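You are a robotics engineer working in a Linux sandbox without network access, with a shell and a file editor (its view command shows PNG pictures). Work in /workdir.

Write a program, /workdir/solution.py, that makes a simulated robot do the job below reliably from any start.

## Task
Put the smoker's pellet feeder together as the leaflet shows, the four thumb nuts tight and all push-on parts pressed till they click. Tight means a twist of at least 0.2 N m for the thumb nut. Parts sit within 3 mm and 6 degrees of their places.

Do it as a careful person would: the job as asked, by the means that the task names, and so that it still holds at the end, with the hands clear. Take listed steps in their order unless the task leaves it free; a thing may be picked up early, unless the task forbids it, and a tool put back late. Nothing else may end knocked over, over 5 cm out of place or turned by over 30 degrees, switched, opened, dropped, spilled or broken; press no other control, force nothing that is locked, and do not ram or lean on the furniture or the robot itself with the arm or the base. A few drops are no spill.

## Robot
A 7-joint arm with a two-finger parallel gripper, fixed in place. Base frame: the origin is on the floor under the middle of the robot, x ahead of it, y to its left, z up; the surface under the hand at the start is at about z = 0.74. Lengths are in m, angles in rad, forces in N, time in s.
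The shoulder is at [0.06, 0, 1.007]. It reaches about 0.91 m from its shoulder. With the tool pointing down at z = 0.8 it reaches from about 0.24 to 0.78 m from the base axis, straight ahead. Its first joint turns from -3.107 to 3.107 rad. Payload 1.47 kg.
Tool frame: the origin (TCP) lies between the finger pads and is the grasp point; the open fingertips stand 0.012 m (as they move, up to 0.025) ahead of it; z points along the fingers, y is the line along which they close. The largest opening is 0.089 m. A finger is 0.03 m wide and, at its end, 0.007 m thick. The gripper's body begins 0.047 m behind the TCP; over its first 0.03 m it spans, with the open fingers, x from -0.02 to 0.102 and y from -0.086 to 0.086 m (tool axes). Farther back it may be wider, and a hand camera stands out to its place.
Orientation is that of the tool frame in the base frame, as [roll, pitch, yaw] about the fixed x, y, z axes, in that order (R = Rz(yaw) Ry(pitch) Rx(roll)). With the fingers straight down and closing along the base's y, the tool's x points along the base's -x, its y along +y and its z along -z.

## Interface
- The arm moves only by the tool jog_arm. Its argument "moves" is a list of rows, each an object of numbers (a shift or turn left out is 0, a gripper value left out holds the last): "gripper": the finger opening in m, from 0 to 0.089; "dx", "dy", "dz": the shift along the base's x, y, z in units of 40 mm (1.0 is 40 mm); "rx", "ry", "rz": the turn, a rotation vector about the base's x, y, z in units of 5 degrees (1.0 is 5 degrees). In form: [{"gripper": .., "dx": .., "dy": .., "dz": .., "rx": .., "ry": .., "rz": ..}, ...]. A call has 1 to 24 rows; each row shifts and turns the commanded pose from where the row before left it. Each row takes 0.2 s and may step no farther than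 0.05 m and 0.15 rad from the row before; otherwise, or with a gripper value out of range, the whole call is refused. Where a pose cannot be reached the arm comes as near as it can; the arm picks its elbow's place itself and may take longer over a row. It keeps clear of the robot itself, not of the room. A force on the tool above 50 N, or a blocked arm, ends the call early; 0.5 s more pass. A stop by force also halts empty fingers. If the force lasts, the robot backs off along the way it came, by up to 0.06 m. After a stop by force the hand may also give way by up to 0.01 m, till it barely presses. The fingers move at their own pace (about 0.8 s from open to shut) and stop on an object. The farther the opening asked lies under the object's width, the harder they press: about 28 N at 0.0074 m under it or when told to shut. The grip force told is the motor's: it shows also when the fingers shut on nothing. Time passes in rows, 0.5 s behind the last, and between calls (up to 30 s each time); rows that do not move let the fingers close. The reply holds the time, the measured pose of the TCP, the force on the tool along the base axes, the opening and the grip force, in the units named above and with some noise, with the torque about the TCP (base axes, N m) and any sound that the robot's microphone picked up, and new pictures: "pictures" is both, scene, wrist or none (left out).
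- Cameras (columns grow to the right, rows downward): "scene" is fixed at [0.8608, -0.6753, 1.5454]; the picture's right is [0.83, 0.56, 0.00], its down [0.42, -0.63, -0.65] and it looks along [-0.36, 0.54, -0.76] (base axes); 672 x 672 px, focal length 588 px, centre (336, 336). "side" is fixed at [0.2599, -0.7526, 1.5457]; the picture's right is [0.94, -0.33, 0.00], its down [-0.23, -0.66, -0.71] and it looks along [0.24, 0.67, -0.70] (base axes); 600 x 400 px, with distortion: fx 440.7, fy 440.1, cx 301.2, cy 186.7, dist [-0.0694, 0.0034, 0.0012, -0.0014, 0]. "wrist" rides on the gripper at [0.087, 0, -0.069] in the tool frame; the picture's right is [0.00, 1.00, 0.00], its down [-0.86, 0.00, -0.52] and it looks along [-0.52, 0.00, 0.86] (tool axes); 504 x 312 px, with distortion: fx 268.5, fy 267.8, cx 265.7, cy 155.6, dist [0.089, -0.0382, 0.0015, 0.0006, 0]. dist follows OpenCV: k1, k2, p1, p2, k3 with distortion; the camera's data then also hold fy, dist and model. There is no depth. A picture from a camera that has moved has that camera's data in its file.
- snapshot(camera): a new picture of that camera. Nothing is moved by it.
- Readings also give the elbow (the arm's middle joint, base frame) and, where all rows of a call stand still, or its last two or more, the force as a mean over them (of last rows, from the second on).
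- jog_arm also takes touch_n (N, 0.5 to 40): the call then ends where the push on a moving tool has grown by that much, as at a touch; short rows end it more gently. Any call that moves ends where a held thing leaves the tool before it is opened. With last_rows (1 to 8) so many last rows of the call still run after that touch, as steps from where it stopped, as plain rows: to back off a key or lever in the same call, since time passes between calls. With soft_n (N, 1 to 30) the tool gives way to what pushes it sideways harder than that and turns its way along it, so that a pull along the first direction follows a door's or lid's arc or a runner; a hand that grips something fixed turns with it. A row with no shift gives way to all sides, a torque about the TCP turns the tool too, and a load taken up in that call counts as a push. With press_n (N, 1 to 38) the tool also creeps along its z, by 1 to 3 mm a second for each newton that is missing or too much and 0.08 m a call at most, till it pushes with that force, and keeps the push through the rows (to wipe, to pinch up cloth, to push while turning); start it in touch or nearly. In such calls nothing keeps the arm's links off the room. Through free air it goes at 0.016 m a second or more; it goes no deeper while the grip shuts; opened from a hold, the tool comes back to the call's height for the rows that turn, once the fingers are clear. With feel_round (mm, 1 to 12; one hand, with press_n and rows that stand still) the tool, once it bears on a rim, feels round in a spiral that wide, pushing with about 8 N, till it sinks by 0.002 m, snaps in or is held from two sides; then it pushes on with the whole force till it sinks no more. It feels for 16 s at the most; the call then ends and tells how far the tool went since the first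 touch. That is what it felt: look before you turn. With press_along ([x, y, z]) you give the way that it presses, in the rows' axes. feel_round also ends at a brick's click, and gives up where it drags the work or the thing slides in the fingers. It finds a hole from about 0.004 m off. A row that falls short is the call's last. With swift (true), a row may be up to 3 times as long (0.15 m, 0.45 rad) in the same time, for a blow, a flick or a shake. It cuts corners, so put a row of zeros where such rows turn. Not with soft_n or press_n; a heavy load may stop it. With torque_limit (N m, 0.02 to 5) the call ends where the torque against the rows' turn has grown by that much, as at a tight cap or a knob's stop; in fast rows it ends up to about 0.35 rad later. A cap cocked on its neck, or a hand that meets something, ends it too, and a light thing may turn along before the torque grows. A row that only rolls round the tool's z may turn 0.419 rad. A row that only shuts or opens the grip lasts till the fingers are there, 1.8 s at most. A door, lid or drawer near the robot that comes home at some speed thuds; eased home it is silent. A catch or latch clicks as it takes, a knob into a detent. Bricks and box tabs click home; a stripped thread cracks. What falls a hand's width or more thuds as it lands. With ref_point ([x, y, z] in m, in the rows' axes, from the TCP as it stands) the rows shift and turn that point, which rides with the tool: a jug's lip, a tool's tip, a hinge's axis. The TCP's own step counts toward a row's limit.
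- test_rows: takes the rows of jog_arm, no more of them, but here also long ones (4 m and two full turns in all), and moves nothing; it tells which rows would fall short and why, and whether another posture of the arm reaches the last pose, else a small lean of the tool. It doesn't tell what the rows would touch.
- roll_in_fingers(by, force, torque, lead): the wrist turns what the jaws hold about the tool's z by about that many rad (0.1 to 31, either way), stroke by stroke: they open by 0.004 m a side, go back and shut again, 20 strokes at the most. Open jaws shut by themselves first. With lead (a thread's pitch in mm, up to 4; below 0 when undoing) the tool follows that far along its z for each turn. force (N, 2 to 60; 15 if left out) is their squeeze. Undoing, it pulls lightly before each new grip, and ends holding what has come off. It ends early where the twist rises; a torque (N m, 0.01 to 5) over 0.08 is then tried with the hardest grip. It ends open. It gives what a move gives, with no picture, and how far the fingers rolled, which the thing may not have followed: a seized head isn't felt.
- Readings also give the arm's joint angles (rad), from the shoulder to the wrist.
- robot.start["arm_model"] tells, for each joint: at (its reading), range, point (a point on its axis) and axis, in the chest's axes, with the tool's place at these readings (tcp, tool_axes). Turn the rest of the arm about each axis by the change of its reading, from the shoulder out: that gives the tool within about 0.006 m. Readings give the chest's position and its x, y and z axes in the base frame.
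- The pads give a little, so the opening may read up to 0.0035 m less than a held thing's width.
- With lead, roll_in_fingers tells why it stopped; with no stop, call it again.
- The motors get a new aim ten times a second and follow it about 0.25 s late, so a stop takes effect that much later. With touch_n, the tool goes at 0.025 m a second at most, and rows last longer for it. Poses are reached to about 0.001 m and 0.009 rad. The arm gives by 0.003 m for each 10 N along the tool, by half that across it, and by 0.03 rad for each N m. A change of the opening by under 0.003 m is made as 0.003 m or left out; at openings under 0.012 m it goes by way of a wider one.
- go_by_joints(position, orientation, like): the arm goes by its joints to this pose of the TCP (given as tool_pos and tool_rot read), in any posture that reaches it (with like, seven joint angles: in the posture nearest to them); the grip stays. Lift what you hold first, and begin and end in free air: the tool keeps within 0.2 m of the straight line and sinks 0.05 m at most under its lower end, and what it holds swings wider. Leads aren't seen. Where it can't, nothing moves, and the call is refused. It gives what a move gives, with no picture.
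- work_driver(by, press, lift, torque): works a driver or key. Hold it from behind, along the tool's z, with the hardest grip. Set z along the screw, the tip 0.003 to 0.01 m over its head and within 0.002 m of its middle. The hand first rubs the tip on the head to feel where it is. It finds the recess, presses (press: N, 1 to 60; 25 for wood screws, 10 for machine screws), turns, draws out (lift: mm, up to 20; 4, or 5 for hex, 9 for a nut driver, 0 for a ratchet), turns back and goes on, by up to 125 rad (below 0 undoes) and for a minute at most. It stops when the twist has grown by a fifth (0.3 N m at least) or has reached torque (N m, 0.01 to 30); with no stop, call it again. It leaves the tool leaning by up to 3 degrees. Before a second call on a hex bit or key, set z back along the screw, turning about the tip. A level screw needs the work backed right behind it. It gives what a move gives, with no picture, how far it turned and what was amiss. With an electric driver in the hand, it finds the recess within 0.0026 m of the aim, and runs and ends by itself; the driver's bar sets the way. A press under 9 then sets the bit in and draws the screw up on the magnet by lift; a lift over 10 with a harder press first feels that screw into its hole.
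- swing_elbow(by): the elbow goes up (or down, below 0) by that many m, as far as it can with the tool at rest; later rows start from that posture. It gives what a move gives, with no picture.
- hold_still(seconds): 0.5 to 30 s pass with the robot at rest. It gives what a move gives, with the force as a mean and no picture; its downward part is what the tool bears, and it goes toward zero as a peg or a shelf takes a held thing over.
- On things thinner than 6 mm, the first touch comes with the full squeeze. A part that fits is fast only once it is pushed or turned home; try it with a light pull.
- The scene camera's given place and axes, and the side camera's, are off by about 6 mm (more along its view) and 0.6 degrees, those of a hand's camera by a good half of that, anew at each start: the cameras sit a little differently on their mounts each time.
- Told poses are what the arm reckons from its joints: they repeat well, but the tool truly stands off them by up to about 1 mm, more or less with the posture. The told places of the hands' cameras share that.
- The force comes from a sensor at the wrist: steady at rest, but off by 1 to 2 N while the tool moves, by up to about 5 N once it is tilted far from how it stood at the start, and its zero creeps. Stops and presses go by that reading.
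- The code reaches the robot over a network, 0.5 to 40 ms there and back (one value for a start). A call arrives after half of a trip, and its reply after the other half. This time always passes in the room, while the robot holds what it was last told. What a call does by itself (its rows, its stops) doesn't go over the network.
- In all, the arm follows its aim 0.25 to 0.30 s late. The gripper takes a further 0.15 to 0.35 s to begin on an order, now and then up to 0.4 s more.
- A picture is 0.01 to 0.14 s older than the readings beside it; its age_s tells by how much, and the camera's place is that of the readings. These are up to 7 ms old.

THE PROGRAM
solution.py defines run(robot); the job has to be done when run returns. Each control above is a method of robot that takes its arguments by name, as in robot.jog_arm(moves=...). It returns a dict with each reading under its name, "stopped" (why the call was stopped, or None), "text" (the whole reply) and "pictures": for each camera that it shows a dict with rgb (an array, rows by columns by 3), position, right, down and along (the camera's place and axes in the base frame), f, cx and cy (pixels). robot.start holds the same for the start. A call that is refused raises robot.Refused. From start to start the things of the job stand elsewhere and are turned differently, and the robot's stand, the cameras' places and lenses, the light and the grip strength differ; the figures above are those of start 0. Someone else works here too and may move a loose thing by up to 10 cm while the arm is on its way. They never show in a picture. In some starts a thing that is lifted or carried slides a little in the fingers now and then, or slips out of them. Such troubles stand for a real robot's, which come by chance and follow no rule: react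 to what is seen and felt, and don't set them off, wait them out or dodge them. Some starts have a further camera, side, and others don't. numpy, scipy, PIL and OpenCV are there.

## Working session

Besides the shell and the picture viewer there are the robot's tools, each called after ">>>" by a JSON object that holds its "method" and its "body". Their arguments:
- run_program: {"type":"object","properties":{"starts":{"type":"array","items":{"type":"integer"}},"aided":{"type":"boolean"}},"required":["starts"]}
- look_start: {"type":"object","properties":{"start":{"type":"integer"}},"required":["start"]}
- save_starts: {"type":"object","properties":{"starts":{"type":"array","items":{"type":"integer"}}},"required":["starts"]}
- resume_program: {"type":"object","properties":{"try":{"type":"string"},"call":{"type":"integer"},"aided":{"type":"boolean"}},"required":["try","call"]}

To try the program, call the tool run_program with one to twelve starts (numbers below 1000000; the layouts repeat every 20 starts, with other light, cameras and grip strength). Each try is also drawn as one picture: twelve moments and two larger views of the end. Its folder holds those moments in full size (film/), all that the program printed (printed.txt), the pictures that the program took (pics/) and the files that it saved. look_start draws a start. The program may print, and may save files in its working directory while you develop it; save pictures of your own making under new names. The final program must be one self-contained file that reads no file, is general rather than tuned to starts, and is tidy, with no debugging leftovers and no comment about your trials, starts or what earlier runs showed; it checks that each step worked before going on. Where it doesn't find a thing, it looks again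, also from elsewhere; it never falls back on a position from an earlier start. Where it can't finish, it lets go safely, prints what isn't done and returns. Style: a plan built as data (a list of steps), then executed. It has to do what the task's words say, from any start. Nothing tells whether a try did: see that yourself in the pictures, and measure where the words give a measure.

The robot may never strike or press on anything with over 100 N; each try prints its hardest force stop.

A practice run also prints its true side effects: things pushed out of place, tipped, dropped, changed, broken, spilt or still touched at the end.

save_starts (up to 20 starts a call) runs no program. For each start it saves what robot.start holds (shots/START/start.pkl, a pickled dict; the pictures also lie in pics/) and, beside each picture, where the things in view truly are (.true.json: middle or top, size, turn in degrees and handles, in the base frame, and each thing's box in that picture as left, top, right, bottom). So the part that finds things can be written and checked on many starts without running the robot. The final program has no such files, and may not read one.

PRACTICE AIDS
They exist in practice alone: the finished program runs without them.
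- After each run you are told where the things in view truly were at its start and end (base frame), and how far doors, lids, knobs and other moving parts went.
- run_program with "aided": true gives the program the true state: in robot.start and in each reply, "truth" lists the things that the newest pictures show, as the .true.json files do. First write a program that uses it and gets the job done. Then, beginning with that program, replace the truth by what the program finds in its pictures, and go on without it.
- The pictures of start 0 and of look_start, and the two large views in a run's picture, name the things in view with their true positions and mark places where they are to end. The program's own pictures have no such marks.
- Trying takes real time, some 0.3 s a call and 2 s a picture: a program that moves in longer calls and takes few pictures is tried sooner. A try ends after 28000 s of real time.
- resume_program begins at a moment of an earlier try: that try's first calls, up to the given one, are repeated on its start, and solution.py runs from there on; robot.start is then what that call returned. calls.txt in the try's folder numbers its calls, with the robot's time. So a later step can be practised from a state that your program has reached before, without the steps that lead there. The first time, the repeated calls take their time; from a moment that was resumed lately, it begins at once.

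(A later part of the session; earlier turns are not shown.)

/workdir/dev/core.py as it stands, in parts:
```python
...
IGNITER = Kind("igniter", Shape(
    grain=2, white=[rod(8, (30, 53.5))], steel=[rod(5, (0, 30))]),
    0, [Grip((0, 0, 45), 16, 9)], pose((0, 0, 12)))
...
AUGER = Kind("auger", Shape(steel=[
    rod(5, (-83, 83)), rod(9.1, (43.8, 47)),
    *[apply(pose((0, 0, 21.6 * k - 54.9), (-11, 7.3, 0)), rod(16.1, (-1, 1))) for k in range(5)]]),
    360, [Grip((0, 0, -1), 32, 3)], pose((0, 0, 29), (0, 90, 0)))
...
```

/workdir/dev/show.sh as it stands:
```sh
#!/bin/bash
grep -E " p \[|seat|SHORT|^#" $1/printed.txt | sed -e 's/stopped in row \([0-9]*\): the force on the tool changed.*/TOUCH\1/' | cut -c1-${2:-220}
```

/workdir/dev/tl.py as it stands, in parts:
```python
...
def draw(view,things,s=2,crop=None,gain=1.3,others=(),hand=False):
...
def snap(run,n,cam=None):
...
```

>>> {"method": "run_program", "body": {"starts": [0,1,2,3]}}

```text
start 0: the program ran to its end; ended at 221 s after 111 calls; force stops 0; side effects: fd igniter is still touched; picture: runs/016_start0/film.png
truly, at the start (base frame, m): fire pot middle [0.485, 0.23, 0.761], turned -118.0 degrees; burn grate middle [0.488, 0.314, 0.769], turned -87.0 degrees; auger middle [0.707, 0.037, 0.769], turned -105.0 degrees; trough cover middle [0.716, 0.232, 0.759], turned -97.0 degrees; feed throat middle [0.568, 0.418, 0.766], turned -64.0 degrees; finger guard middle [0.589, 0.28, 0.757], turned -79.0 degrees; gear motor middle [0.7, -0.241, 0.803], turned -94.0 degrees; igniter middle [0.559, -0.394, 0.779], turned -94.0 degrees; bearing cap middle [0.717, -0.141, 0.749], turned -103.0 degrees; coupling clip middle [0.374, -0.221, 0.75], turned -127.0 degrees; cooling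 fan middle [0.541, -0.253, 0.75], turned -89.0 degrees; fan cowl middle [0.75, -0.387, 0.756], turned -104.0 degrees; thumb nut middle [0.436, -0.355, 0.771], turned -94.0 degrees; thumb nut middle [0.432, -0.415, 0.771], turned -94.0 degrees; thumb nut middle [0.496, -0.359, 0.771], turned -94.0 degrees; thumb nut middle [0.492, -0.419, 0.771], turned -94.0 degrees
truly, at the end (base frame, m): fire pot middle [0.57, 0.128, 0.77], turned -92.0 degrees; burn grate middle [0.488, 0.314, 0.769], turned -87.0 degrees; auger middle [0.707, 0.037, 0.769], turned -105.0 degrees; trough cover middle [0.716, 0.232, 0.759], turned -97.0 degrees; feed throat middle [0.568, 0.418, 0.766], turned -64.0 degrees; finger guard middle [0.589, 0.28, 0.757], turned -79.0 degrees; gear motor middle [0.7, -0.241, 0.803], turned -94.0 degrees; igniter middle [0.621, 0.151, 0.799], turned -36.0 degrees; bearing cap middle [0.717, -0.141, 0.749], turned -103.0 degrees; coupling clip middle [0.374, -0.221, 0.75], turned -127.0 degrees; cooling fan middle [0.541, -0.253, 0.75], turned -89.0 degrees; fan cowl middle [0.75, -0.387, 0.756], turned -104.0 degrees; thumb nut middle [0.436, -0.355, 0.771], turned -94.0 degrees; thumb nut middle [0.432, -0.415, 0.771], turned -94.0 degrees; thumb nut middle [0.496, -0.359, 0.771], turned -94.0 degrees; thumb nut middle [0.492, -0.419, 0.771], turned -94.0 degrees
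igniter: it doesn't go into its seat

start 1: the program ran to its end; ended at 189 s after 94 calls; force stops 0; side effects: fd igniter is still touched; picture: runs/016_start1/film.png
truly, at the start (base frame, m): fire pot middle [0.547, 0.231, 0.761], turned -86.0 degrees; burn grate middle [0.447, 0.268, 0.769], turned -97.0 degrees; auger middle [0.719, -0.012, 0.769], turned -90.0 degrees; trough cover middle [0.705, 0.271, 0.759], turned -96.0 degrees; feed throat middle [0.811, 0.36, 0.766], turned -79.0 degrees; finger guard middle [0.583, 0.343, 0.757], turned -101.0 degrees; gear motor middle [0.7, -0.237, 0.803], turned -87.0 degrees; igniter middle [0.62, -0.359, 0.779], turned -89.0 degrees; bearing cap middle [0.712, -0.165, 0.749], turned -92.0 degrees; coupling clip middle [0.452, -0.197, 0.75], turned -78.0 degrees; cooling fan middle [0.439, -0.128, 0.75], turned -51.0 degrees; fan cowl middle [0.831, -0.308, 0.756], turned -57.0 degrees; thumb nut middle [0.495, -0.332, 0.771], turned -89.0 degrees; thumb nut middle [0.496, -0.392, 0.771], turned -89.0 degrees; thumb nut middle [0.555, -0.33, 0.771], turned -89.0 degrees; thumb nut middle [0.556, -0.39, 0.771], turned -89.0 degrees
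truly, at the end (base frame, m): fire pot middle [0.57, 0.128, 0.77], turned -54.0 degrees; burn grate middle [0.447, 0.268, 0.769], turned -97.0 degrees; auger middle [0.719, -0.012, 0.769], turned -90.0 degrees; trough cover middle [0.705, 0.271, 0.759], turned -96.0 degrees; feed throat middle [0.811, 0.36, 0.766], turned -79.0 degrees; finger guard middle [0.583, 0.343, 0.757], turned -101.0 degrees; gear motor middle [0.7, -0.237, 0.803], turned -87.0 degrees; igniter middle [0.621, 0.151, 0.799], turned -41.0 degrees; bearing cap middle [0.712, -0.165, 0.749], turned -92.0 degrees; coupling clip middle [0.452, -0.197, 0.75], turned -78.0 degrees; cooling fan middle [0.439, -0.128, 0.75], turned -51.0 degrees; fan cowl middle [0.831, -0.308, 0.756], turned -57.0 degrees; thumb nut middle [0.495, -0.332, 0.771], turned -89.0 degrees; thumb nut middle [0.496, -0.392, 0.771], turned -89.0 degrees; thumb nut middle [0.555, -0.33, 0.771], turned -89.0 degrees; thumb nut middle [0.556, -0.39, 0.771], turned -89.0 degrees
igniter: it doesn't go into its seat

start 2: the program ran to its end; ended at 1621 s after 878 calls; force stops 0; side effects: none; picture: runs/016_start2/film.png
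truly, at the start (base frame, m): fire pot middle [0.492, 0.224, 0.761], turned -81.0 degrees; burn grate middle [0.459, 0.333, 0.769], turned -66.0 degrees; auger middle [0.738, -0.001, 0.769], turned -88.0 degrees; trough cover middle [0.704, 0.253, 0.759], turned -93.0 degrees; feed throat middle [0.679, 0.434, 0.766], turned -102.0 degrees; finger guard middle [0.602, 0.291, 0.757], turned -85.0 degrees; gear motor middle [0.697, -0.253, 0.803], turned -88.0 degrees; igniter middle [0.513, -0.411, 0.779], turned -118.0 degrees; bearing cap middle [0.688, -0.126, 0.749], turned -91.0 degrees; coupling clip middle [0.404, -0.14, 0.75], turned -106.0 degrees; cooling fan middle [0.508, -0.218, 0.75], turned -75.0 degrees; fan cowl middle [0.843, -0.315, 0.756], turned -92.0 degrees; thumb nut middle [0.417, -0.325, 0.771], turned -118.0 degrees; thumb nut middle [0.388, -0.378, 0.771], turned -118.0 degrees; thumb nut middle [0.47, -0.354, 0.771], turned -118.0 degrees; thumb nut middle [0.441, -0.407, 0.771], turned -118.0 degrees
truly, at the end (base frame, m): fire pot middle [0.57, 0.127, 0.77], turned -69.0 degrees; burn grate middle [0.571, 0.127, 0.781], turned -91.0 degrees; auger middle [0.571, 0.004, 0.812], turned -90.0 degrees; trough cover middle [0.571, 0.018, 0.827], turned -90.0 degrees; feed throat middle [0.572, -0.014, 0.861], turned -141.0 degrees; finger guard middle [0.571, -0.013, 0.888], turned -91.0 degrees; gear motor middle [0.571, -0.119, 0.812], turned -90.0 degrees; igniter middle [0.624, 0.152, 0.78], turned -73.0 degrees; bearing cap middle [0.571, -0.052, 0.828], turned -89.0 degrees; coupling clip middle [0.571, -0.081, 0.814], turned -90.0 degrees; cooling fan middle [0.571, -0.128, 0.872], turned -91.0 degrees; fan cowl middle [0.571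, -0.128, 0.873], turned -90.0 degrees; thumb nut middle [0.628, -0.128, 0.772], turned -132.0 degrees; thumb nut middle [0.512, -0.128, 0.772], turned 170.0 degrees; thumb nut middle [0.534, 0.058, 0.83], turned -112.0 degrees; thumb nut middle [0.606, 0.058, 0.83], turned 81.0 degrees
thumb nut: the nut doesn't come tight
thumb nut: the nut doesn't come tight
thumb nut: the nut doesn't come tight
thumb nut: the nut doesn't come tight

start 3: the program ran to its end; ended at 303 s after 166 calls; force stops 0; side effects: fd auger is still touched; picture: runs/016_start3/film.png
truly, at the start (base frame, m): fire pot middle [0.509, 0.258, 0.761], turned -61.0 degrees; burn grate middle [0.444, 0.373, 0.769], turned -84.0 degrees; auger middle [0.684, -0.02, 0.769], turned -91.0 degrees; trough cover middle [0.717, 0.167, 0.759], turned -82.0 degrees; feed throat middle [0.778, 0.375, 0.766], turned -78.0 degrees; finger guard middle [0.604, 0.226, 0.757], turned -62.0 degrees; gear motor middle [0.709, -0.248, 0.803], turned -91.0 degrees; igniter middle [0.6, -0.424, 0.779], turned -107.0 degrees; bearing cap middle [0.748, -0.047, 0.749], turned -81.0 degrees; coupling clip middle [0.447, -0.15, 0.75], turned -93.0 degrees; cooling fan middle [0.529, -0.242, 0.75], turned -101.0 degrees; fan cowl middle [0.845, -0.266, 0.756], turned -105.0 degrees; thumb nut middle [0.489, -0.359, 0.771], turned -107.0 degrees; thumb nut middle [0.472, -0.417, 0.771], turned -107.0 degrees; thumb nut middle [0.546, -0.376, 0.771], turned -107.0 degrees; thumb nut middle [0.529, -0.434, 0.771], turned -107.0 degrees
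truly, at the end (base frame, m): fire pot middle [0.571, 0.128, 0.77], turned -73.0 degrees; burn grate middle [0.572, 0.128, 0.781], turned -135.0 degrees; auger middle [0.57, 0.001, 0.819], turned -90.0 degrees; trough cover middle [0.717, 0.167, 0.759], turned -82.0 degrees; feed throat middle [0.778, 0.375, 0.766], turned -78.0 degrees; finger guard middle [0.604, 0.226, 0.757], turned -62.0 degrees; gear motor middle [0.709, -0.248, 0.803], turned -91.0 degrees; igniter middle [0.624, 0.152, 0.78], turned -52.0 degrees; bearing cap middle [0.748, -0.047, 0.749], turned -81.0 degrees; coupling clip middle [0.447, -0.15, 0.75], turned -93.0 degrees; cooling fan middle [0.529, -0.242, 0.75], turned -101.0 degrees; fan cowl middle [0.845, -0.266, 0.756], turned -105.0 degrees; thumb nut middle [0.489, -0.359, 0.771], turned -107.0 degrees; thumb nut middle [0.472, -0.417, 0.771], turned -107.0 degrees; thumb nut middle [0.546, -0.376, 0.771], turned -107.0 degrees; thumb nut middle [0.529, -0.434, 0.771], turned -107.0 degrees
auger: it doesn't go into its seat
```

```bash
cd /workdir; awk '/STEP igniter/,/SAY igniter/' runs/016_start1/log.txt | cut -c1-200 | sed 's/stopped in row/S/; s/: the force on the tool changed by as much.*//'; awk '/STEP auger/,/SAY auger/' runs/016_start3/log.txt | cut -c1-200 | sed 's/stopped in row/S/; s/: the force on the tool changed by as much.*//' | head -70
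```

```text
STEP igniter cpu 101
   #56 137.5 [568.9 128.  899.8] y257.2 l0.4 F [0.0, -0.1, -0.1] Mz 0.0 w69.6  
   open 30
   #57 138.9 [569.1 127.9 899.9] y257.1 l0.4 F [0.3, 0.0, 0.0] Mz 0.0 w29.6  
   #58 142.9 [ 618.8 -358.4  913.6] y149.9 l0.1 F [0.4, 0.2, 0.3] Mz 0.0 w29.6  
  look 22
  like igniter [0.73 0.66]
   #60 144.5 [ 620.2 -357.9  863.8] y150.0 l0.1 F [0.0, 0.0, 0.1] Mz 0.0 w29.6  
  look 23
  like igniter [0.68 0.52]
 approach igniter [ 620.8 -358.7  752.9] y0.6 t0.0 s0.57 cost 6.9
   align
   #62 145.9 [ 620.4 -358.1  849.1] y149.0 l0.1 F [0.1, 0.3, 0.6] Mz 0.0 w29.6  
   feel [ -0.   0. -35.] 6
   #63 148.3 [ 620.5 -358.   813.5] y149.0 l0.2 F [-0.1, -0.1, -0.1] Mz 0.0 w29.6  
   #64 149.2 [ 620.6 -358.1  814. ] y149.0 l0.1 F [0.0, -0.3, -0.1] Mz 0.0 w29.6  
   shut
   #65 150.6 [ 620.6 -358.   814. ] y149.0 l0.1 F [0.1, -0.2, 0.3] Mz 0.0 w15.6  
  look 24
  like igniter [0.47 0.23]
  like igniter [0.47 0.23]
   #67 152.2 [ 620.4 -358.5  844. ] y149.0 l0.1 F [0.5, -0.2, -0.3] Mz 0.0 w15.6  
 took igniter [ 621.  -358.1  752.9] y-2.2 t0.0 s0.33 hold [ 0.57  0.   61.12]
   #68 156.6 [623.1 152.7 942.5] y196.0 l0.1 F [-0.4, 0.5, -0.7] Mz 0.0 w15.6  
  look 25
 slide [ 0.92 -0.   -1.53] [-0.   -8.51 -0.  ]
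 seat [624.   152.14 753.88] housing [570.1    0.1  740.88] -89.96
   #70 158.9 [617.6 151.5 849.1] y196.0 l8.2 F [0.2, 0.2, -0.3] Mz 0.0 w15.6  
  look 26
 slide [ 1.27  0.   -1.42] [ 0.   -0.89 -0.  ]
 seat [623.73 152.16 753.88] housing [570.02   0.06 740.88] -89.89
   align [-2.29  0.   57.74]
   #72 160.4 [616.7 150.8 844.9] y196.0 l9.3 F [-0.2, 0.4, 0.0] Mz 0.0 w15.6  
   #73 161.6 [616.8 150.8 844.8] y196.0 l9.3 F [-0.1, 0.5, 0.0] Mz 0.0 w15.6  
   #74 162.8 [617.2 150.  845.9] y196.0 l9.3 F [-0.2, 0.4, 0.0] Mz 0.0 w15.6  
 gap 34.7 off [0.14 0.14]
   feel [ -0.34  -0.09 -38.78] 3
   #75 164.2 [616.8 149.8 843.2] y196.0 l9.2 F [-0.5, 0.0, -0.2] Mz 0.0 w15.6 S 4
 gap 32.0 off [-0.37 -0.09]
 gap 32.0 off [-0.37 -0.09]
   feel [ -0.92  -0.25 -39.56] 8
   #76 165.6 [616.6 149.8 842.9] y196.0 l9.2 F [-0.6, -0.2, 0.3] Mz 0.01 w15.6 S 5
 gap 31.7 off [-0.61  0.02]
   feel_round
   #77 168.6 [615.6 149.5 834.9] y196.1 l9.2 F [0.2, 0.7, 0.6] Mz 0.0 w15.6 S 4: it sank and bears again, or is held from t {'the tool went since the first touch': [-0.001, -0.0003, -0.00
   feel [-0. -0. -8.] 3
   #78 169.7 [615.6 149.5 834.8] y196.1 l9.2 F [0.3, 0.8, 0.8] Mz 0.0 w15.6 S 3
 gap 23.6 off [-1.51 -0.41]
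   #79 170.8 [617.  150.3 847.3] y196.1 l9.2 F [0.0, 0.4, -0.3] Mz -0.01 w15.6  
  look 27
 slide [ 0.12  0.   -0.32] [-0.   -0.89 -0.  ]
 seat [623.61 152.11 753.88] housing [569.95  -0.01 740.88] -89.87
   align [-2.29  0.   57.74]
   #81 172.4 [616.9 150.3 844.8] y196.1 l9.2 F [0.0, -0.1, 0.2] Mz 0.0 w15.6  
 gap 33.6 off [-0.08  0.44]
   feel [ -0.34  -0.09 -37.67] 3
   #82 173.7 [617.  150.2 843. ] y196.1 l9.1 F [-0.2, -0.2, 0.1] Mz 0.01 w15.6 S 4
 gap 31.8 off [-0.09  0.31]
 gap 31.8 off [-0.09  0.31]
   feel [ -0.92  -0.25 -39.36] 8
   #83 175.3 [616.8 150.2 842.8] y196.1 l9.1 F [-0.6, 0.0, 0.3] Mz 0.0 w15.6 S 5
 gap 31.6 off [-0.29  0.31]
   feel_round
   #84 178.2 [615.8 149.8 834. ] y196.2 l9.4 F [0.7, 0.4, 0.7] Mz 0.01 w15.6 S 4: it sank and bears again, or is held from t {'the tool went since the first touch': [-0.0008, -0.0006, -0.
   feel [-0. -0. -8.] 3
   #85 179.3 [615.9 149.8 834. ] y196.2 l9.4 F [0.4, 0.5, 0.6] Mz 0.01 w15.6 S 3
 gap 22.8 off [-0.86 -0.22]
   #86 180.4 [616.7 150.1 847.1] y196.2 l9.4 F [0.2, 0.3, -0.1] Mz 0.0 w15.6  
  look 28
 slide [-0.48  0.    0.41] [-0.   -1.29 -0.  ]
 seat [623.51 152.07 753.88] housing [569.87  -0.06 740.88] -89.87
   align [-2.29  0.   57.74]
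   #88 182.0 [616.8 149.9 844.7] y196.2 l9.4 F [-0.4, 0.5, 0.0] Mz -0.01 w15.6  
 gap 33.5 off [ 0.14 -0.08]
   feel [ -0.34  -0.09 -37.59] 3
   #89 183.5 [616.6 150.1 842.5] y196.2 l9.4 F [-0.1, 0.2, 0.0] Mz 0.0 w15.6 S 5
 gap 31.3 off [-0.06  0.12]
 gap 31.3 off [-0.06  0.12]
   feel [ -0.92  -0.25 -38.89] 8
   #90 184.9 [616.4 150.1 842.1] y196.2 l9.4 F [0.1, 0.4, -0.2] Mz 0.0 w15.6 S 5
 gap 30.9 off [-0.26  0.12]
   feel_round
   #91 187.7 [615.9 149.8 833.3] y196.4 l10.4 F [1.6, 0.7, 1.0] Mz 0.02 w15.6 S 4: it sank and bears again, or is held from t {'the tool went since the first touch': [-0.0008, -0.0004, -0
   feel [-0. -0. -8.] 3
   #92 188.8 [616.  149.9 833.3] y196.4 l10.3 F [1.1, 0.7, 1.0] Mz 0.01 w15.6 S 3
 gap 22.2 off [0.21 0.2 ]
SAY igniter: it doesn't go into its seat
STEP auger cpu 106
   #117 221.7 [571.9 128.3 902.5] y188.9 l0.3 F [0.8, 0.2, -0.4] Mz 0.0 w21.2  
   open 46
   #118 222.8 [572.2 128.3 902.9] y188.9 l0.2 F [0.2, 0.0, -0.6] Mz 0.0 w46.1  
   #119 225.9 [685.4 -17.8 902.7] y269.4 l0.2 F [0.6, 0.6, 0.2] Mz 0.0 w46.1  
  look 36
  like auger [0.63 0.6 ]
  like auger [0.6  0.64]
   #121 228.2 [685.4 -17.7 902.7] y269.4 l0.2 F [0.3, 0.5, 0.0] Mz -0.01 w46.1  
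   open 46
   #122 228.9 [685.4 -17.7 902.7] y269.4 l0.2 F [0.5, 0.5, 0.0] Mz -0.01 w46.1  
   #123 234.3 [685.6 -20.4 903.1] y95.7 l0.4 F [0.0, 0.0, -0.2] Mz 0.0 w46.1  
   #124 235.4 [685.1 -20.1 903.4] y88.7 l0.3 F [0.3, -0.1, -0.2] Mz 0.0 w46.1  
  look 37
  like auger [0.46 0.6 ]
  like auger [0.57 0.66]
   #126 237.8 [685.1 -20.2 903.3] y88.7 l0.3 F [0.1, -0.1, -0.2] Mz 0.0 w46.1  
   open 46
   #127 238.5 [685.1 -20.2 903.3] y88.7 l0.3 F [0.4, -0.1, -0.3] Mz 0.0 w46.1  
   #128 243.8 [685.5 -15.6 902.8] y268.8 l0.3 F [0.4, 0.1, -0.3] Mz 0.0 w46.1  
   #129 244.8 [685.5 -15.6 902.8] y268.6 l0.3 F [0.2, -0.1, -0.3] Mz 0.0 w46.1  
  look 38
  like auger [0.63 0.59]
  like auger [0.58 0.62]
   #131 247.7 [684.9 -15.  839.7] y268.6 l0.3 F [0.5, 0.1, 0.2] Mz -0.01 w46.1  
  look 39
  like auger [0.65 0.55]
  like auger [0.6  0.57]
 approach auger [684.3 -17.7 768.2] y-91.2 t90.0 s0.60 cost 16.2
   align
   #133 250.8 [684.6 -15.5 824.9] y268.6 l0.3 F [0.5, 0.2, -0.1] Mz 0.0 w46.1  
   #134 252.0 [685.2 -16.2 824.9] y268.6 l0.3 F [0.4, 0.1, -0.4] Mz 0.0 w46.1  
   #135 253.1 [684.5 -16.9 825. ] y268.6 l0.4 F [0.6, 0.1, 0.1] Mz 0.0 w46.1  
   feel [ -0.  -0. -35.] 6
   #136 255.5 [684.1 -16.7 789.3] y268.6 l0.3 F [0.5, 0.0, -0.1] Mz 0.0 w46.1  
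   #137 256.4 [684.2 -16.7 789.6] y268.6 l0.4 F [0.5, 0.0, -0.3] Mz 0.0 w46.1  
   shut
   #138 257.6 [684.3 -16.7 789.6] y268.6 l0.4 F [1.0, 0.1, -0.2] Mz 0.0 w31.1  
  look 40
  like auger [0.64 0.48]
  like auger [0.64 0.48]
   #140 259.4 [684.  -16.9 819.5] y268.6 l0.3 F [0.0, 0.3, -1.9] Mz 0.0 w31.1  
 took auger [684.  -17.7 768.7] y-91.5 t90.0 s0.55 hold [-0.91 -0.39 20.87]
   #141 261.7 [570.5   7.5 916.7] y270.0 l0.7 F [0.2, -0.3, -1.7] Mz 0.0 w31.1  
  look 41
 slide [ 1.49  0.   -1.09] [-0.    0.96  0.  ]
 seat [570.23   4.83 811.23] housing [570.21  -0.17 739.23] -90.22
   #143 263.9 [570.8   5.5 847.2] y270.0 l1.5 F [0.3, -0.1, -1.7] Mz 0.0 w31.1  
  look 42
 slide [ 0.12  0.   -0.11] [-0.    0.06  0.  ]
 seat [570.3    5.04 811.23] housing [570.28   0.04 739.23] -90.23
   align [ 0.59 -0.39 19.84]
   #145 265.6 [571.5   6.1 845.1] y270.0 l1.5 F [0.4, -0.3, -1.7] Mz 0.0 w31.1  
   #146 266.8 [570.9   5.3 845.9] y270.0 l1.5 F [0.2, 0.0, -1.8] Mz -0.01 w31.1  
 gap 14.8 off [0.24 0.33]
   feel [ -0.36  -0.   -18.92] 3
   #147 268.3 [571.2   5.3 842. ] y269.9 l1.7 F [0.3, 0.0, -1.7] Mz 0.0 w31.1 S 5
 gap 10.9 off [0.58 0.27]
 gap 10.9 off [0.58 0.27]
   feel [ -0.95  -0.01 -18.52] 8
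   #148 270.2 [570.2   4.8 839.4] y269.9 l1.9 F [0.1, 0.0, 0.0] Mz -0.01 w31.1 S 7
 gap 8.3 off [-0.42 -0.3 ]
   feel_round
   #149 276.6 [570.1   8.  833.1] y270.1 l0.4 F [0.3, 0.4, 0.5] Mz 0.0 w30.8 S 4: it sank and bears again, or is held from t {'the tool went since the first touch': [-0.0004, 0.0032, -0.0
   feel [-0. -0. -8.] 3
   #150 277.7 [570.    8.  833.1] y270.1 l0.3 F [0.2, 0.2, 0.8] Mz -0.01 w30.8 S 3
 gap 2.0 off [-0.58  3.59]
   #151 278.8 [570.4   5.1 847.9] y269.8 l1.2 F [0.1, 0.3, -1.8] Mz 0.0 w30.8  
  look 43
 slide [ 0.96  0.   -0.97] [-0.    0.87  0.  ]
```

```bash
cd /workdir/dev; cat > /tmp/v.py <<'E'
from tl import *
ims=[]
for run,ns in (('016_start1',(24,25,26,28)),):
    for n in ns:
        s=snap(run,n); t=s.held or [t for t in s.loose if t.kind is IGNITER][0]
        ims.append(draw(s.view,[t],s=2.5,crop=(206,120,326,300),gain=1.3))
a=np.hstack(ims); ims=[]
for n in (36,39,40,42):
    s=snap('016_start3',n); t=s.held or [t for t in s.loose if t.kind is AUGER][0]
    ims.append(draw(s.view,[t],s=2,crop=(191,0,341,312),gain=1.3))
b=np.hstack(ims)
cv2.imwrite('/tmp/a.png',np.vstack([a,b]))
E
./r /tmp/v.py
```

```text
(no output)
```

View /tmp/a.png

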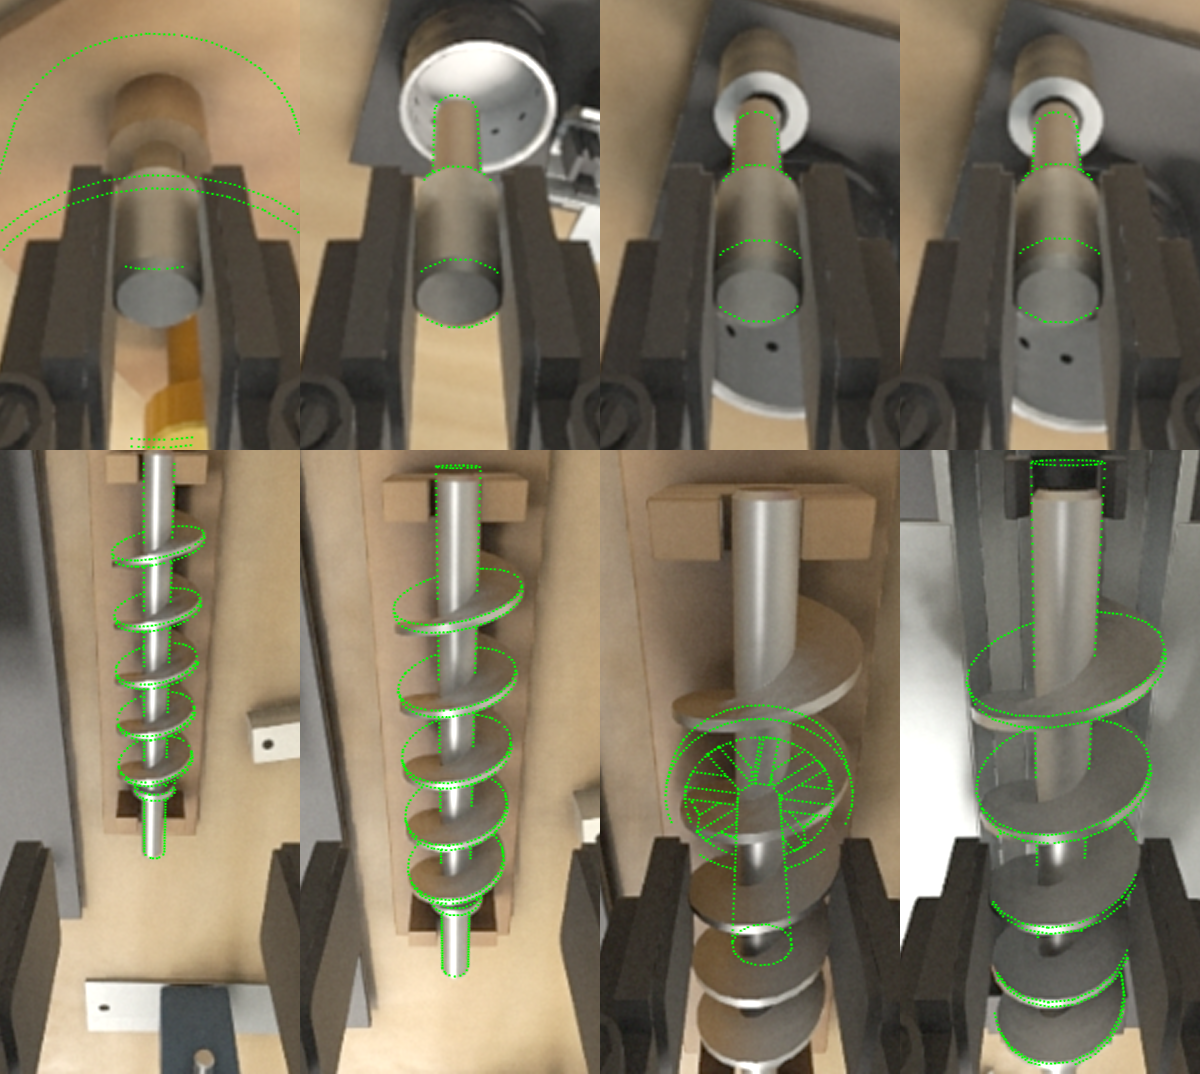

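```bash
cd /workdir; cat > dev/lg <<'E'
#!/bin/bash
# lg RUN from to : compact log lines between two line patterns / numbers
sed -n "$2,$3p" /workdir/runs/$1/log.txt | sed 's/stopped in row/S/; s/: the force on the tool changed by as much.*//; s/  */ /g; s/\[ /[/g; s/, /,/g' | grep -v '^ like' | cut -c1-${W:-150}
E
chmod +x dev/lg; grep -n -E 'STEP|slide' runs/016_start2/log.txt | sed 's/  */ /g' | tr '\n' ';'; n=$(grep -n swing runs/016_start2/log.txt | head -1 | cut -d: -f1); dev/lg 016_start2 $n $((n+105))
```

```text
57:STEP fire pot cpu 90;84: slide [-0.2 0. 0.13] [ 0. -0.16 -0. ];88: slide [-0.24 -0. 0.14] [ 0. -0.21 -0. ];109:STEP igniter cpu 93;134: slide [-0.97 -0. 2.18] [ 0. 9.07 -0. ];138: slide [-0.27 -0. 0.22] [-0. 0.04 -0. ];158: slide [ 0.09 0. -0.53] [-0. 1.15 -0. ];184:STEP burn grate cpu 95;211: slide [-0.06 -0. 0.12] [-0. 0.13 -0. ];215: slide [-0.01 -0. 0.02] [ 0. 0.07 -0. ];237:STEP auger cpu 98;265: slide [-0.04 0. 0.02] [-0. -0.11 0. ];270: slide [-0.02 -0. 0.03] [ 0. -0.05 0. ];287:STEP bearing cap cpu 103;314: slide [ 0.15 -0. -0.08] [ 0. -0.63 -0. ];318: slide [ 0.3 0. -0.37] [ 0. 1.17 -0. ];348:STEP trough cover cpu 105;378: slide [ 0.06 0. -0.05] [ 0. -0.14 -0. ];382: slide [ 0.07 0. -0.09] [ 0. -0.28 -0. ];400:STEP thumb nut cpu 109;425: slide [-0.08 0. 0.08] [ 0. -0.01 -0. ];429: slide [-0.2 0. 0.2] [-0. -0.09 0. ];569:STEP thumb nut cpu 113;594: slide [-1.99 -0. 1.71] [0. 3.2 0. ];598: slide [ 0.03 -0. 0.06] [0. 0.17 0. ];743:STEP gear motor cpu 116;770: slide [ 0.29 -0. 0.05] [0. 0.25 0. ];774: slide [ 0.3 -0. 0.03] [ 0. 0.26 -0. ];793:STEP thumb nut cpu 121;819: slide [ 0.02 -0. 0.01] [-0. -0.09 0. ];823: slide [-0. -0. 0.03] [ 0. -0.05 -0. ];938:STEP thumb nut cpu 124;964: slide [ 0.23 0. -0.19] [-0. 0.2 0. ];968: slide [-1.88 0. 1.4 ]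 [-0. 3.11 0. ];1107:STEP coupling clip cpu 127;1132: slide [-0.83 0. 0.65] [-0. -0.91 0. ];1136: slide [-0.67 0. 1.11] [-0. -4.15 0. ];1153:STEP cooling fan cpu 129;1178: slide [-0.45 0. -0.23] [-0. -6.71 0. ];1182: slide [-0.83 0. 1.17] [ 0. 5.3 -0. ];1217:STEP fan cowl cpu 131;1242: slide [ 0.14 -0. -0.04] [-0. -0.01 0. ];1246: slide [ 0.13 0. -0.08] [-0. -0.01 0. ];1265:STEP feed throat cpu 134;1290: slide [-0.12 0. 0.05] [-0. -0.13 0. ];1294: slide [ 0.01 0. -0.03] [-0. 0.06 0. ];1311:STEP finger guard cpu 137;1336: slide [-0.07 -0. 0.19] [ 0. -0.02 0. ];1340: slide [-0. -0. 0.14] [0. 0.47 0. ]; swing [109.92 277.92]
 align
 #226 401.0 [535.3 57.3 870.3] y277.9 l0.3 F [-0.2,0.1,0.4] Mz 0.02 w32.8 
 #227 402.2 [534.7 57.8 870.5] y277.9 l0.2 F [-0.1,-0.1,0.3] Mz 0.01 w32.8 
 #228 403.4 [534.4 57.8 870.5] y277.9 l0.2 F [-1.8,-0.4,0.7] Mz 0.03 w25.5 
 #229 408.9 [534.4 58.3 869.5] y278.1 l0.4 F [-2.7,-0.7,1.0] Mz 0.03 w26.0 
 #230 414.7 [534.5 58. 869. ] y278.3 l0.3 F [-3.2,-0.8,1.1] Mz 0.04 w25.5 
 #231 420.5 [534.3 58.1 868.5] y278.1 l0.2 F [-2.0,0.0,0.3] Mz 0.02 w26.0 
 #232 426.1 [534.4 58.2 868. ] y278.0 l0.3 F [-2.0,0.0,0.3] Mz 0.04 w25.5 
 #233 431.8 [534.1 58.5 866.8] y278.0 l0.2 F [-2.4,1.2,0.5] Mz 0.02 w26.0 
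 #234 437.6 [534.5 58.2 866. ] y277.8 l0.3 F [-2.4,0.0,0.6] Mz 0.04 w25.5 
 #235 443.4 [534.5 57.2 865.3] y278.0 l0.1 F [-2.0,-1.4,0.8] Mz 0.02 w26.0 
 #236 449.1 [534.4 57.7 864.8] y278.0 l0.2 F [-2.4,-0.7,1.3] Mz 0.03 w25.5 
 #237 454.7 [534.3 57.6 864. ] y278.2 l0.3 F [-2.5,-0.5,0.7] Mz 0.03 w26.0 
 #238 460.3 [534.4 57.8 862.9] y277.8 l0.3 F [-1.9,-0.2,0.5] Mz 0.02 w25.5 
 #239 465.9 [534.3 58. 862.6] y278.3 l0.2 F [-1.8,0.2,0.5] Mz 0.04 w26.0 
 #240 471.4 [534.4 58.3 861.2] y278.0 l0.2 F [-2.1,0.1,0.6] Mz 0.01 w25.5 
 #241 473.8 [534.6 57.4 860.2] y120.3 l0.1 F [0.0,-0.2,0.3] Mz -0.06 w25.5 S 9: the torque grew by the amount asked; the c 
 open 33
 #242 474.9 [534.6 57.4 860.2] y120.8 l0.1 F [0.1,0.4,0.3] Mz 0.02 w32.8 
 align
 #243 477.1 [534.7 57.7 864. ] y170.4 l0.2 F [0.1,0.4,0.5] Mz 0.02 w32.8 
 #244 478.5 [534.7 57.7 864.1] y170.4 l0.0 F [0.5,0.9,0.2] Mz 0.02 w25.5 
 #245 479.5 [534.7 57.7 864.1] y167.8 l0.0 F [1.2,0.7,0.1] Mz 0.28 w25.5 
 #246 480.4 [534.7 57.7 864.1] y164.9 l0.1 F [1.4,0.7,0.1] Mz 0.31 w25.5 
 #247 481.4 [534.6 57.7 864.1] y161.7 l0.0 F [0.0,0.4,0.4] Mz 0.3 w25.5 
 #248 482.4 [534.6 57.6 864. ] y159.0 l0.1 F [0.4,-0.1,0.4] Mz 0.35 w25.5 
 #249 483.4 [534.7 57.6 864. ] y156.1 l0.0 F [0.2,-0.3,0.4] Mz 0.38 w25.5 
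 #250 484.4 [534.6 57.6 864. ] y152.8 l0.0 F [0.5,-0.5,0.5] Mz 0.33 w26.0 
 #251 485.3 [534.5 57.6 864. ] y149.8 l0.0 F [-0.3,-0.6,0.1] Mz 0.26 w26.0 
 #252 486.3 [534.5 57.6 864. ] y146.8 l0.0 F [0.0,-0.3,0.2] Mz 0.27 w26.0 
 #253 487.3 [534.5 57.6 864. ] y143.9 l0.0 F [-0.1,0.1,0.5] Mz 0.28 w26.0 
 #254 488.3 [534.5 57.6 864. ] y140.9 l0.0 F [-0.1,-0.2,0.4] Mz 0.19 w25.5 
 #255 489.2 [534.5 57.6 864. ] y137.8 l0.0 F [0.7,0.1,0.1] Mz 0.22 w25.5 
 #256 490.2 [534.3 57.7 864. ] y134.7 l0.0 F [0.0,0.0,0.2] Mz 0.26 w25.5 
 #257 491.2 [534.3 57.7 864. ] y132.0 l0.0 F [0.2,0.2,0.2] Mz 0.37 w25.5 
 #258 492.2 [534.2 57.7 864. ] y128.8 l0.0 F [0.3,0.1,0.3] Mz 0.28 w25.5 
 #259 493.2 [534.1 58. 864. ] y126.0 l0.1 F [0.7,1.4,0.2] Mz 0.34 w26.0 
 #260 494.1 [534.3 57.7 864. ] y123.0 l0.1 F [0.2,0.2,0.2] Mz 0.28 w26.0 
 #261 495.1 [534.2 57.8 863.9] y119.9 l0.1 F [-0.3,0.0,0.1] Mz 0.28 w26.0 
 #262 496.1 [534.1 57.9 863.9] y116.9 l0.1 F [0.2,0.4,0.2] Mz 0.23 w26.0 
 #263 497.1 [534.2 57.9 863.9] y113.7 l0.1 F [0.1,0.3,0.2] Mz 0.24 w25.5 
 #264 498.1 [534.1 58.1 863.9] y110.9 l0.1 F [0.4,0.7,0.4] Mz 0.25 w25.5 
 open 33
 #265 499.2 [534.1 58. 863.9] y110.4 l0.1 F [0.0,0.2,0.3] Mz 0.02 w32.8 
 align
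 #266 501.8 [534.6 57.8 864.2] y170.5 l0.2 F [0.0,0.4,0.2] Mz 0.02 w32.8 
 #267 503.0 [534.6 57.8 864.2] y170.5 l0.2 F [0.1,0.7,0.3] Mz 0.03 w26.0 
 #268 504.0 [534.6 57.8 864.2] y167.9 l0.1 F [-0.1,-0.4,0.3] Mz 0.28 w26.0 
 #269 504.9 [534.6 57.8 864.2] y164.9 l0.1 F [0.5,0.0,0.1] Mz 0.29 w26.0 
 #270 505.9 [534.6 57.8 864.2] y161.6 l0.1 F [-0.1,0.3,0.4] Mz 0.26 w26.0 
 #271 506.9 [534.5 57.7 864.2] y158.8 l0.2 F [0.7,0.3,0.5] Mz 0.2 w25.5 
 #272 507.9 [534.5 57.7 864.2] y156.0 l0.2 F [0.7,-0.2,0.3] Mz 0.26 w25.5 
 #273 508.8 [534.4 57.8 864.2] y153.0 l0.2 F [0.7,0.4,0.3] Mz 0.3 w25.5 
 #274 509.8 [534.4 57.8 864.1] y150.0 l0.1 F [-0.4,-0.6,0.7] Mz 0.34 w25.5 
 #275 510.8 [534.3 57.8 864.1] y146.8 l0.1 F [-0.4,-0.7,0.5] Mz 0.35 w26.0 
 #276 511.8 [534.2 57.8 864.1] y144.0 l0.1 F [0.7,1.1,0.2] Mz 0.25 w26.0 
 #277 512.7 [534.3 57.8 864.1] y140.8 l0.1 F [0.8,0.5,0.3] Mz 0.31 w26.0 
 #278 513.7 [534.3 57.7 864.1] y137.7 l0.1 F [0.0,-0.2,0.8] Mz 0.26 w26.0 
 #279 514.7 [534.2 57.9 864.1] y134.7 l0.1 F [0.0,0.1,0.2] Mz 0.18 w25.5 
 #280 515.7 [534.1 58. 864.1] y131.9 l0.1 F [-1.4,-0.2,1.0] Mz 0.28 w25.5 
 #281 516.6 [534.1 58. 864.1] y128.8 l0.1 F [0.8,0.2,0.2] Mz 0.33 w25.5 
 #282 517.6 [534. 58.1 864. ] y126.1 l0.0 F [1.1,1.2,0.0] Mz 0.38 w25.5 
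 #283 518.6 [534.1 58. 864. ] y122.8 l0.0 F [1.4,0.6,0.4] Mz 0.33 w26.0 
 #284 519.6 [534.1 58. 864. ] y120.1 l0.0 F [0.3,0.6,0.2] Mz 0.24 w26.0 
 #285 520.5 [534.1 58.2 864. ] y116.9 l0.0 F [0.1,-0.2,0.2] Mz 0.31 w26.0 
 #286 521.5 [534. 58.4 864. ] y114.0 l0.0 F [-0.9,0.2,0.8] Mz 0.25 w26.0 
 #287 522.5 [534.2 57.9 864. ] y110.6 l0.1 F [0.6,-0.1,0.5] Mz 0.19 w25.5 
 open 33
 #288 524.2 [534.2 58. 864. ] y110.5 l0.1 F [0.2,0.5,0.5] Mz 0.01 w32.8 
 align
 #289 526.8 [534.6 58.4 864.1] y170.4 l0.2 F [0.0,0.2,0.2] Mz 0.02 w32.8 
 #290 528.0 [534.5 57.9 864.2] y170.3 l0.1 F [-1.0,-2.3,0.9] Mz 0.0 w25.5 
 #291 529.0 [534.8 57.9 864.1] y168.1 l0.0 F [0.9,-0.8,0.4] Mz 0.35 w26.0 
 #292 529.9 [534.7 57.8 864.1] y165.0 l0.0 F [0.6,-0.2,0.4] Mz 0.3 w26.0 
 #293 530.9 [534.7 57.8 864.1] y162.1 l0.0 F [-0.1,-0.4,0.4] Mz 0.24 w26.0 
 #294 531.9 [534.5 57.9 864.1] y158.7 l0.0 F [-1.0,-0.5,0.8] Mz 0.24 w26.0 
 #295 532.9 [534.6 57.8 864.1] y155.7 l0.0 F [0.8,0.1,0.4] Mz 0.18 w25.5 
 #296 533.8 [534.5 57.8 864.1] y153.0 l0.0 F [0.8,0.4,0.4] Mz 0.27 w25.5 
 #297 534.8 [534.5 57.8 864.1] y150.0 l0.0 F [0.6,0.4,0.4] Mz 0.28 w25.5 
 #298 535.8 [534.5 57.8 864.1] y147.1 l0.0 F [-0.4,-0.5,0.4] Mz 0.35 w25.5 
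 #299 536.8 [534.4 57.8 864.1] y143.9 l0.0 F [0.5,0.0,0.3] Mz 0.38 w26.0 
 #300 537.7 [534.4 57.8 864. ] y141.1 l0.0 F [-0.1,-0.2,0.4] Mz 0.3 w26.0 
 #301 538.7 [534.4 57.8 864. ] y138.1 l0.0 F [1.3,0.9,0.2] Mz 0.3 w26.0 
 #302 539.7 [534.4 57.8 864. ] y134.8 l0.0 F [1.4,0.9,0.2] Mz 0.24 w26.0 
 #303 540.7 [534.4 57.8 864. ] y131.8 l0.0 F [-0.5,-0.4,0.6] Mz 0.18 w25.5 
 #304 541.6 [534.3 57.9 864. ] y128.9 l0.1 F [0.1,0.1,0.2] Mz 0.25 w25.5 
 #305 542.6 [534.3 58. 864. ] y126.0 l0.1 F [1.5,0.8,0.1] Mz 0.32 w25.5 
 #306 543.6 [534.3 57.9 864. ] y123.0 l0.0 F [1.5,1.0,0.4] Mz 0.39 w25.5 
 #307 544.6 [534.3 57.9 864. ] y119.8 l0.0 F [0.7,0.6,0.2] Mz 0.37 w26.0 
 #308 545.5 [534.3 57.9 863.9] y117.0 l0.1 F [-0.6,0.1,0.6] Mz 0.34 w26.0 
 #309 546.5 [534.3 58.1 863.9] y113.9 l0.1 F [-0.4,-0.1,1.5] Mz 0.24 w26.0 
 #310 547.5 [534.2 58.3 863.8] y110.7 l0.1 F [0.7,0.7,0.4] Mz 0.25 w26.0 
 open 33
 #311 549.2 [534.2 58.3 863.8] y110.2 l0.1 F [-0.1,0.5,0.4] Mz 0.01 w32.8 
 align
 #312 551.8 [534.4 58.5 863.7] y170.3 l0.2 F [0.1,0.4,0.2] Mz 0.01 w32.8 
 #313 553.0 [534.3 58.5 863.7] y170.2 l0.2 F [0.0,0.4,0.3] Mz 0.01 w32.8 
 #314 554.1 [535. 57.9 863.8] y170.2 l0.2 F [-0.1,0.4,0.2] Mz 0.01 w32.8 
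 #315 555.3 [534.4 57.2 863.9] y170.2 l0.2 F [-0.1,0.3,0.2] Mz 0.01 w32.8 
 #316 556.7 [534.4 57.6 864.2] y170.3 l0.3 F [-1.1,-1.0,0.7] Mz -0.01 w25.5 
 #317 557.7 [534.5 57.6 864.2] y168.1 l0.3 F [0.7,0.4,0.4] Mz 0.37 w25.5 
 #318 558.7 [534.4 57.6 864.2] y164.9 l0.2 F [0.0,0.1,0.5] Mz 0.37 w25.5 
 #319 559.6 [534.3 57.6 864.2] y162.0 l0.2 F [0.8,0.9,0.2] Mz 0.36 w26.0 
 #320 560.6 [534.3 57.6 864.1] y158.8 l0.3 F [0.4,0.3,0.3] Mz 0.28 w26.0 
 #321 561.6 [534.2 57.6 864.1] y155.7 l0.2 F [0.6,1.0,0.2] Mz 0.29 w26.0 
```

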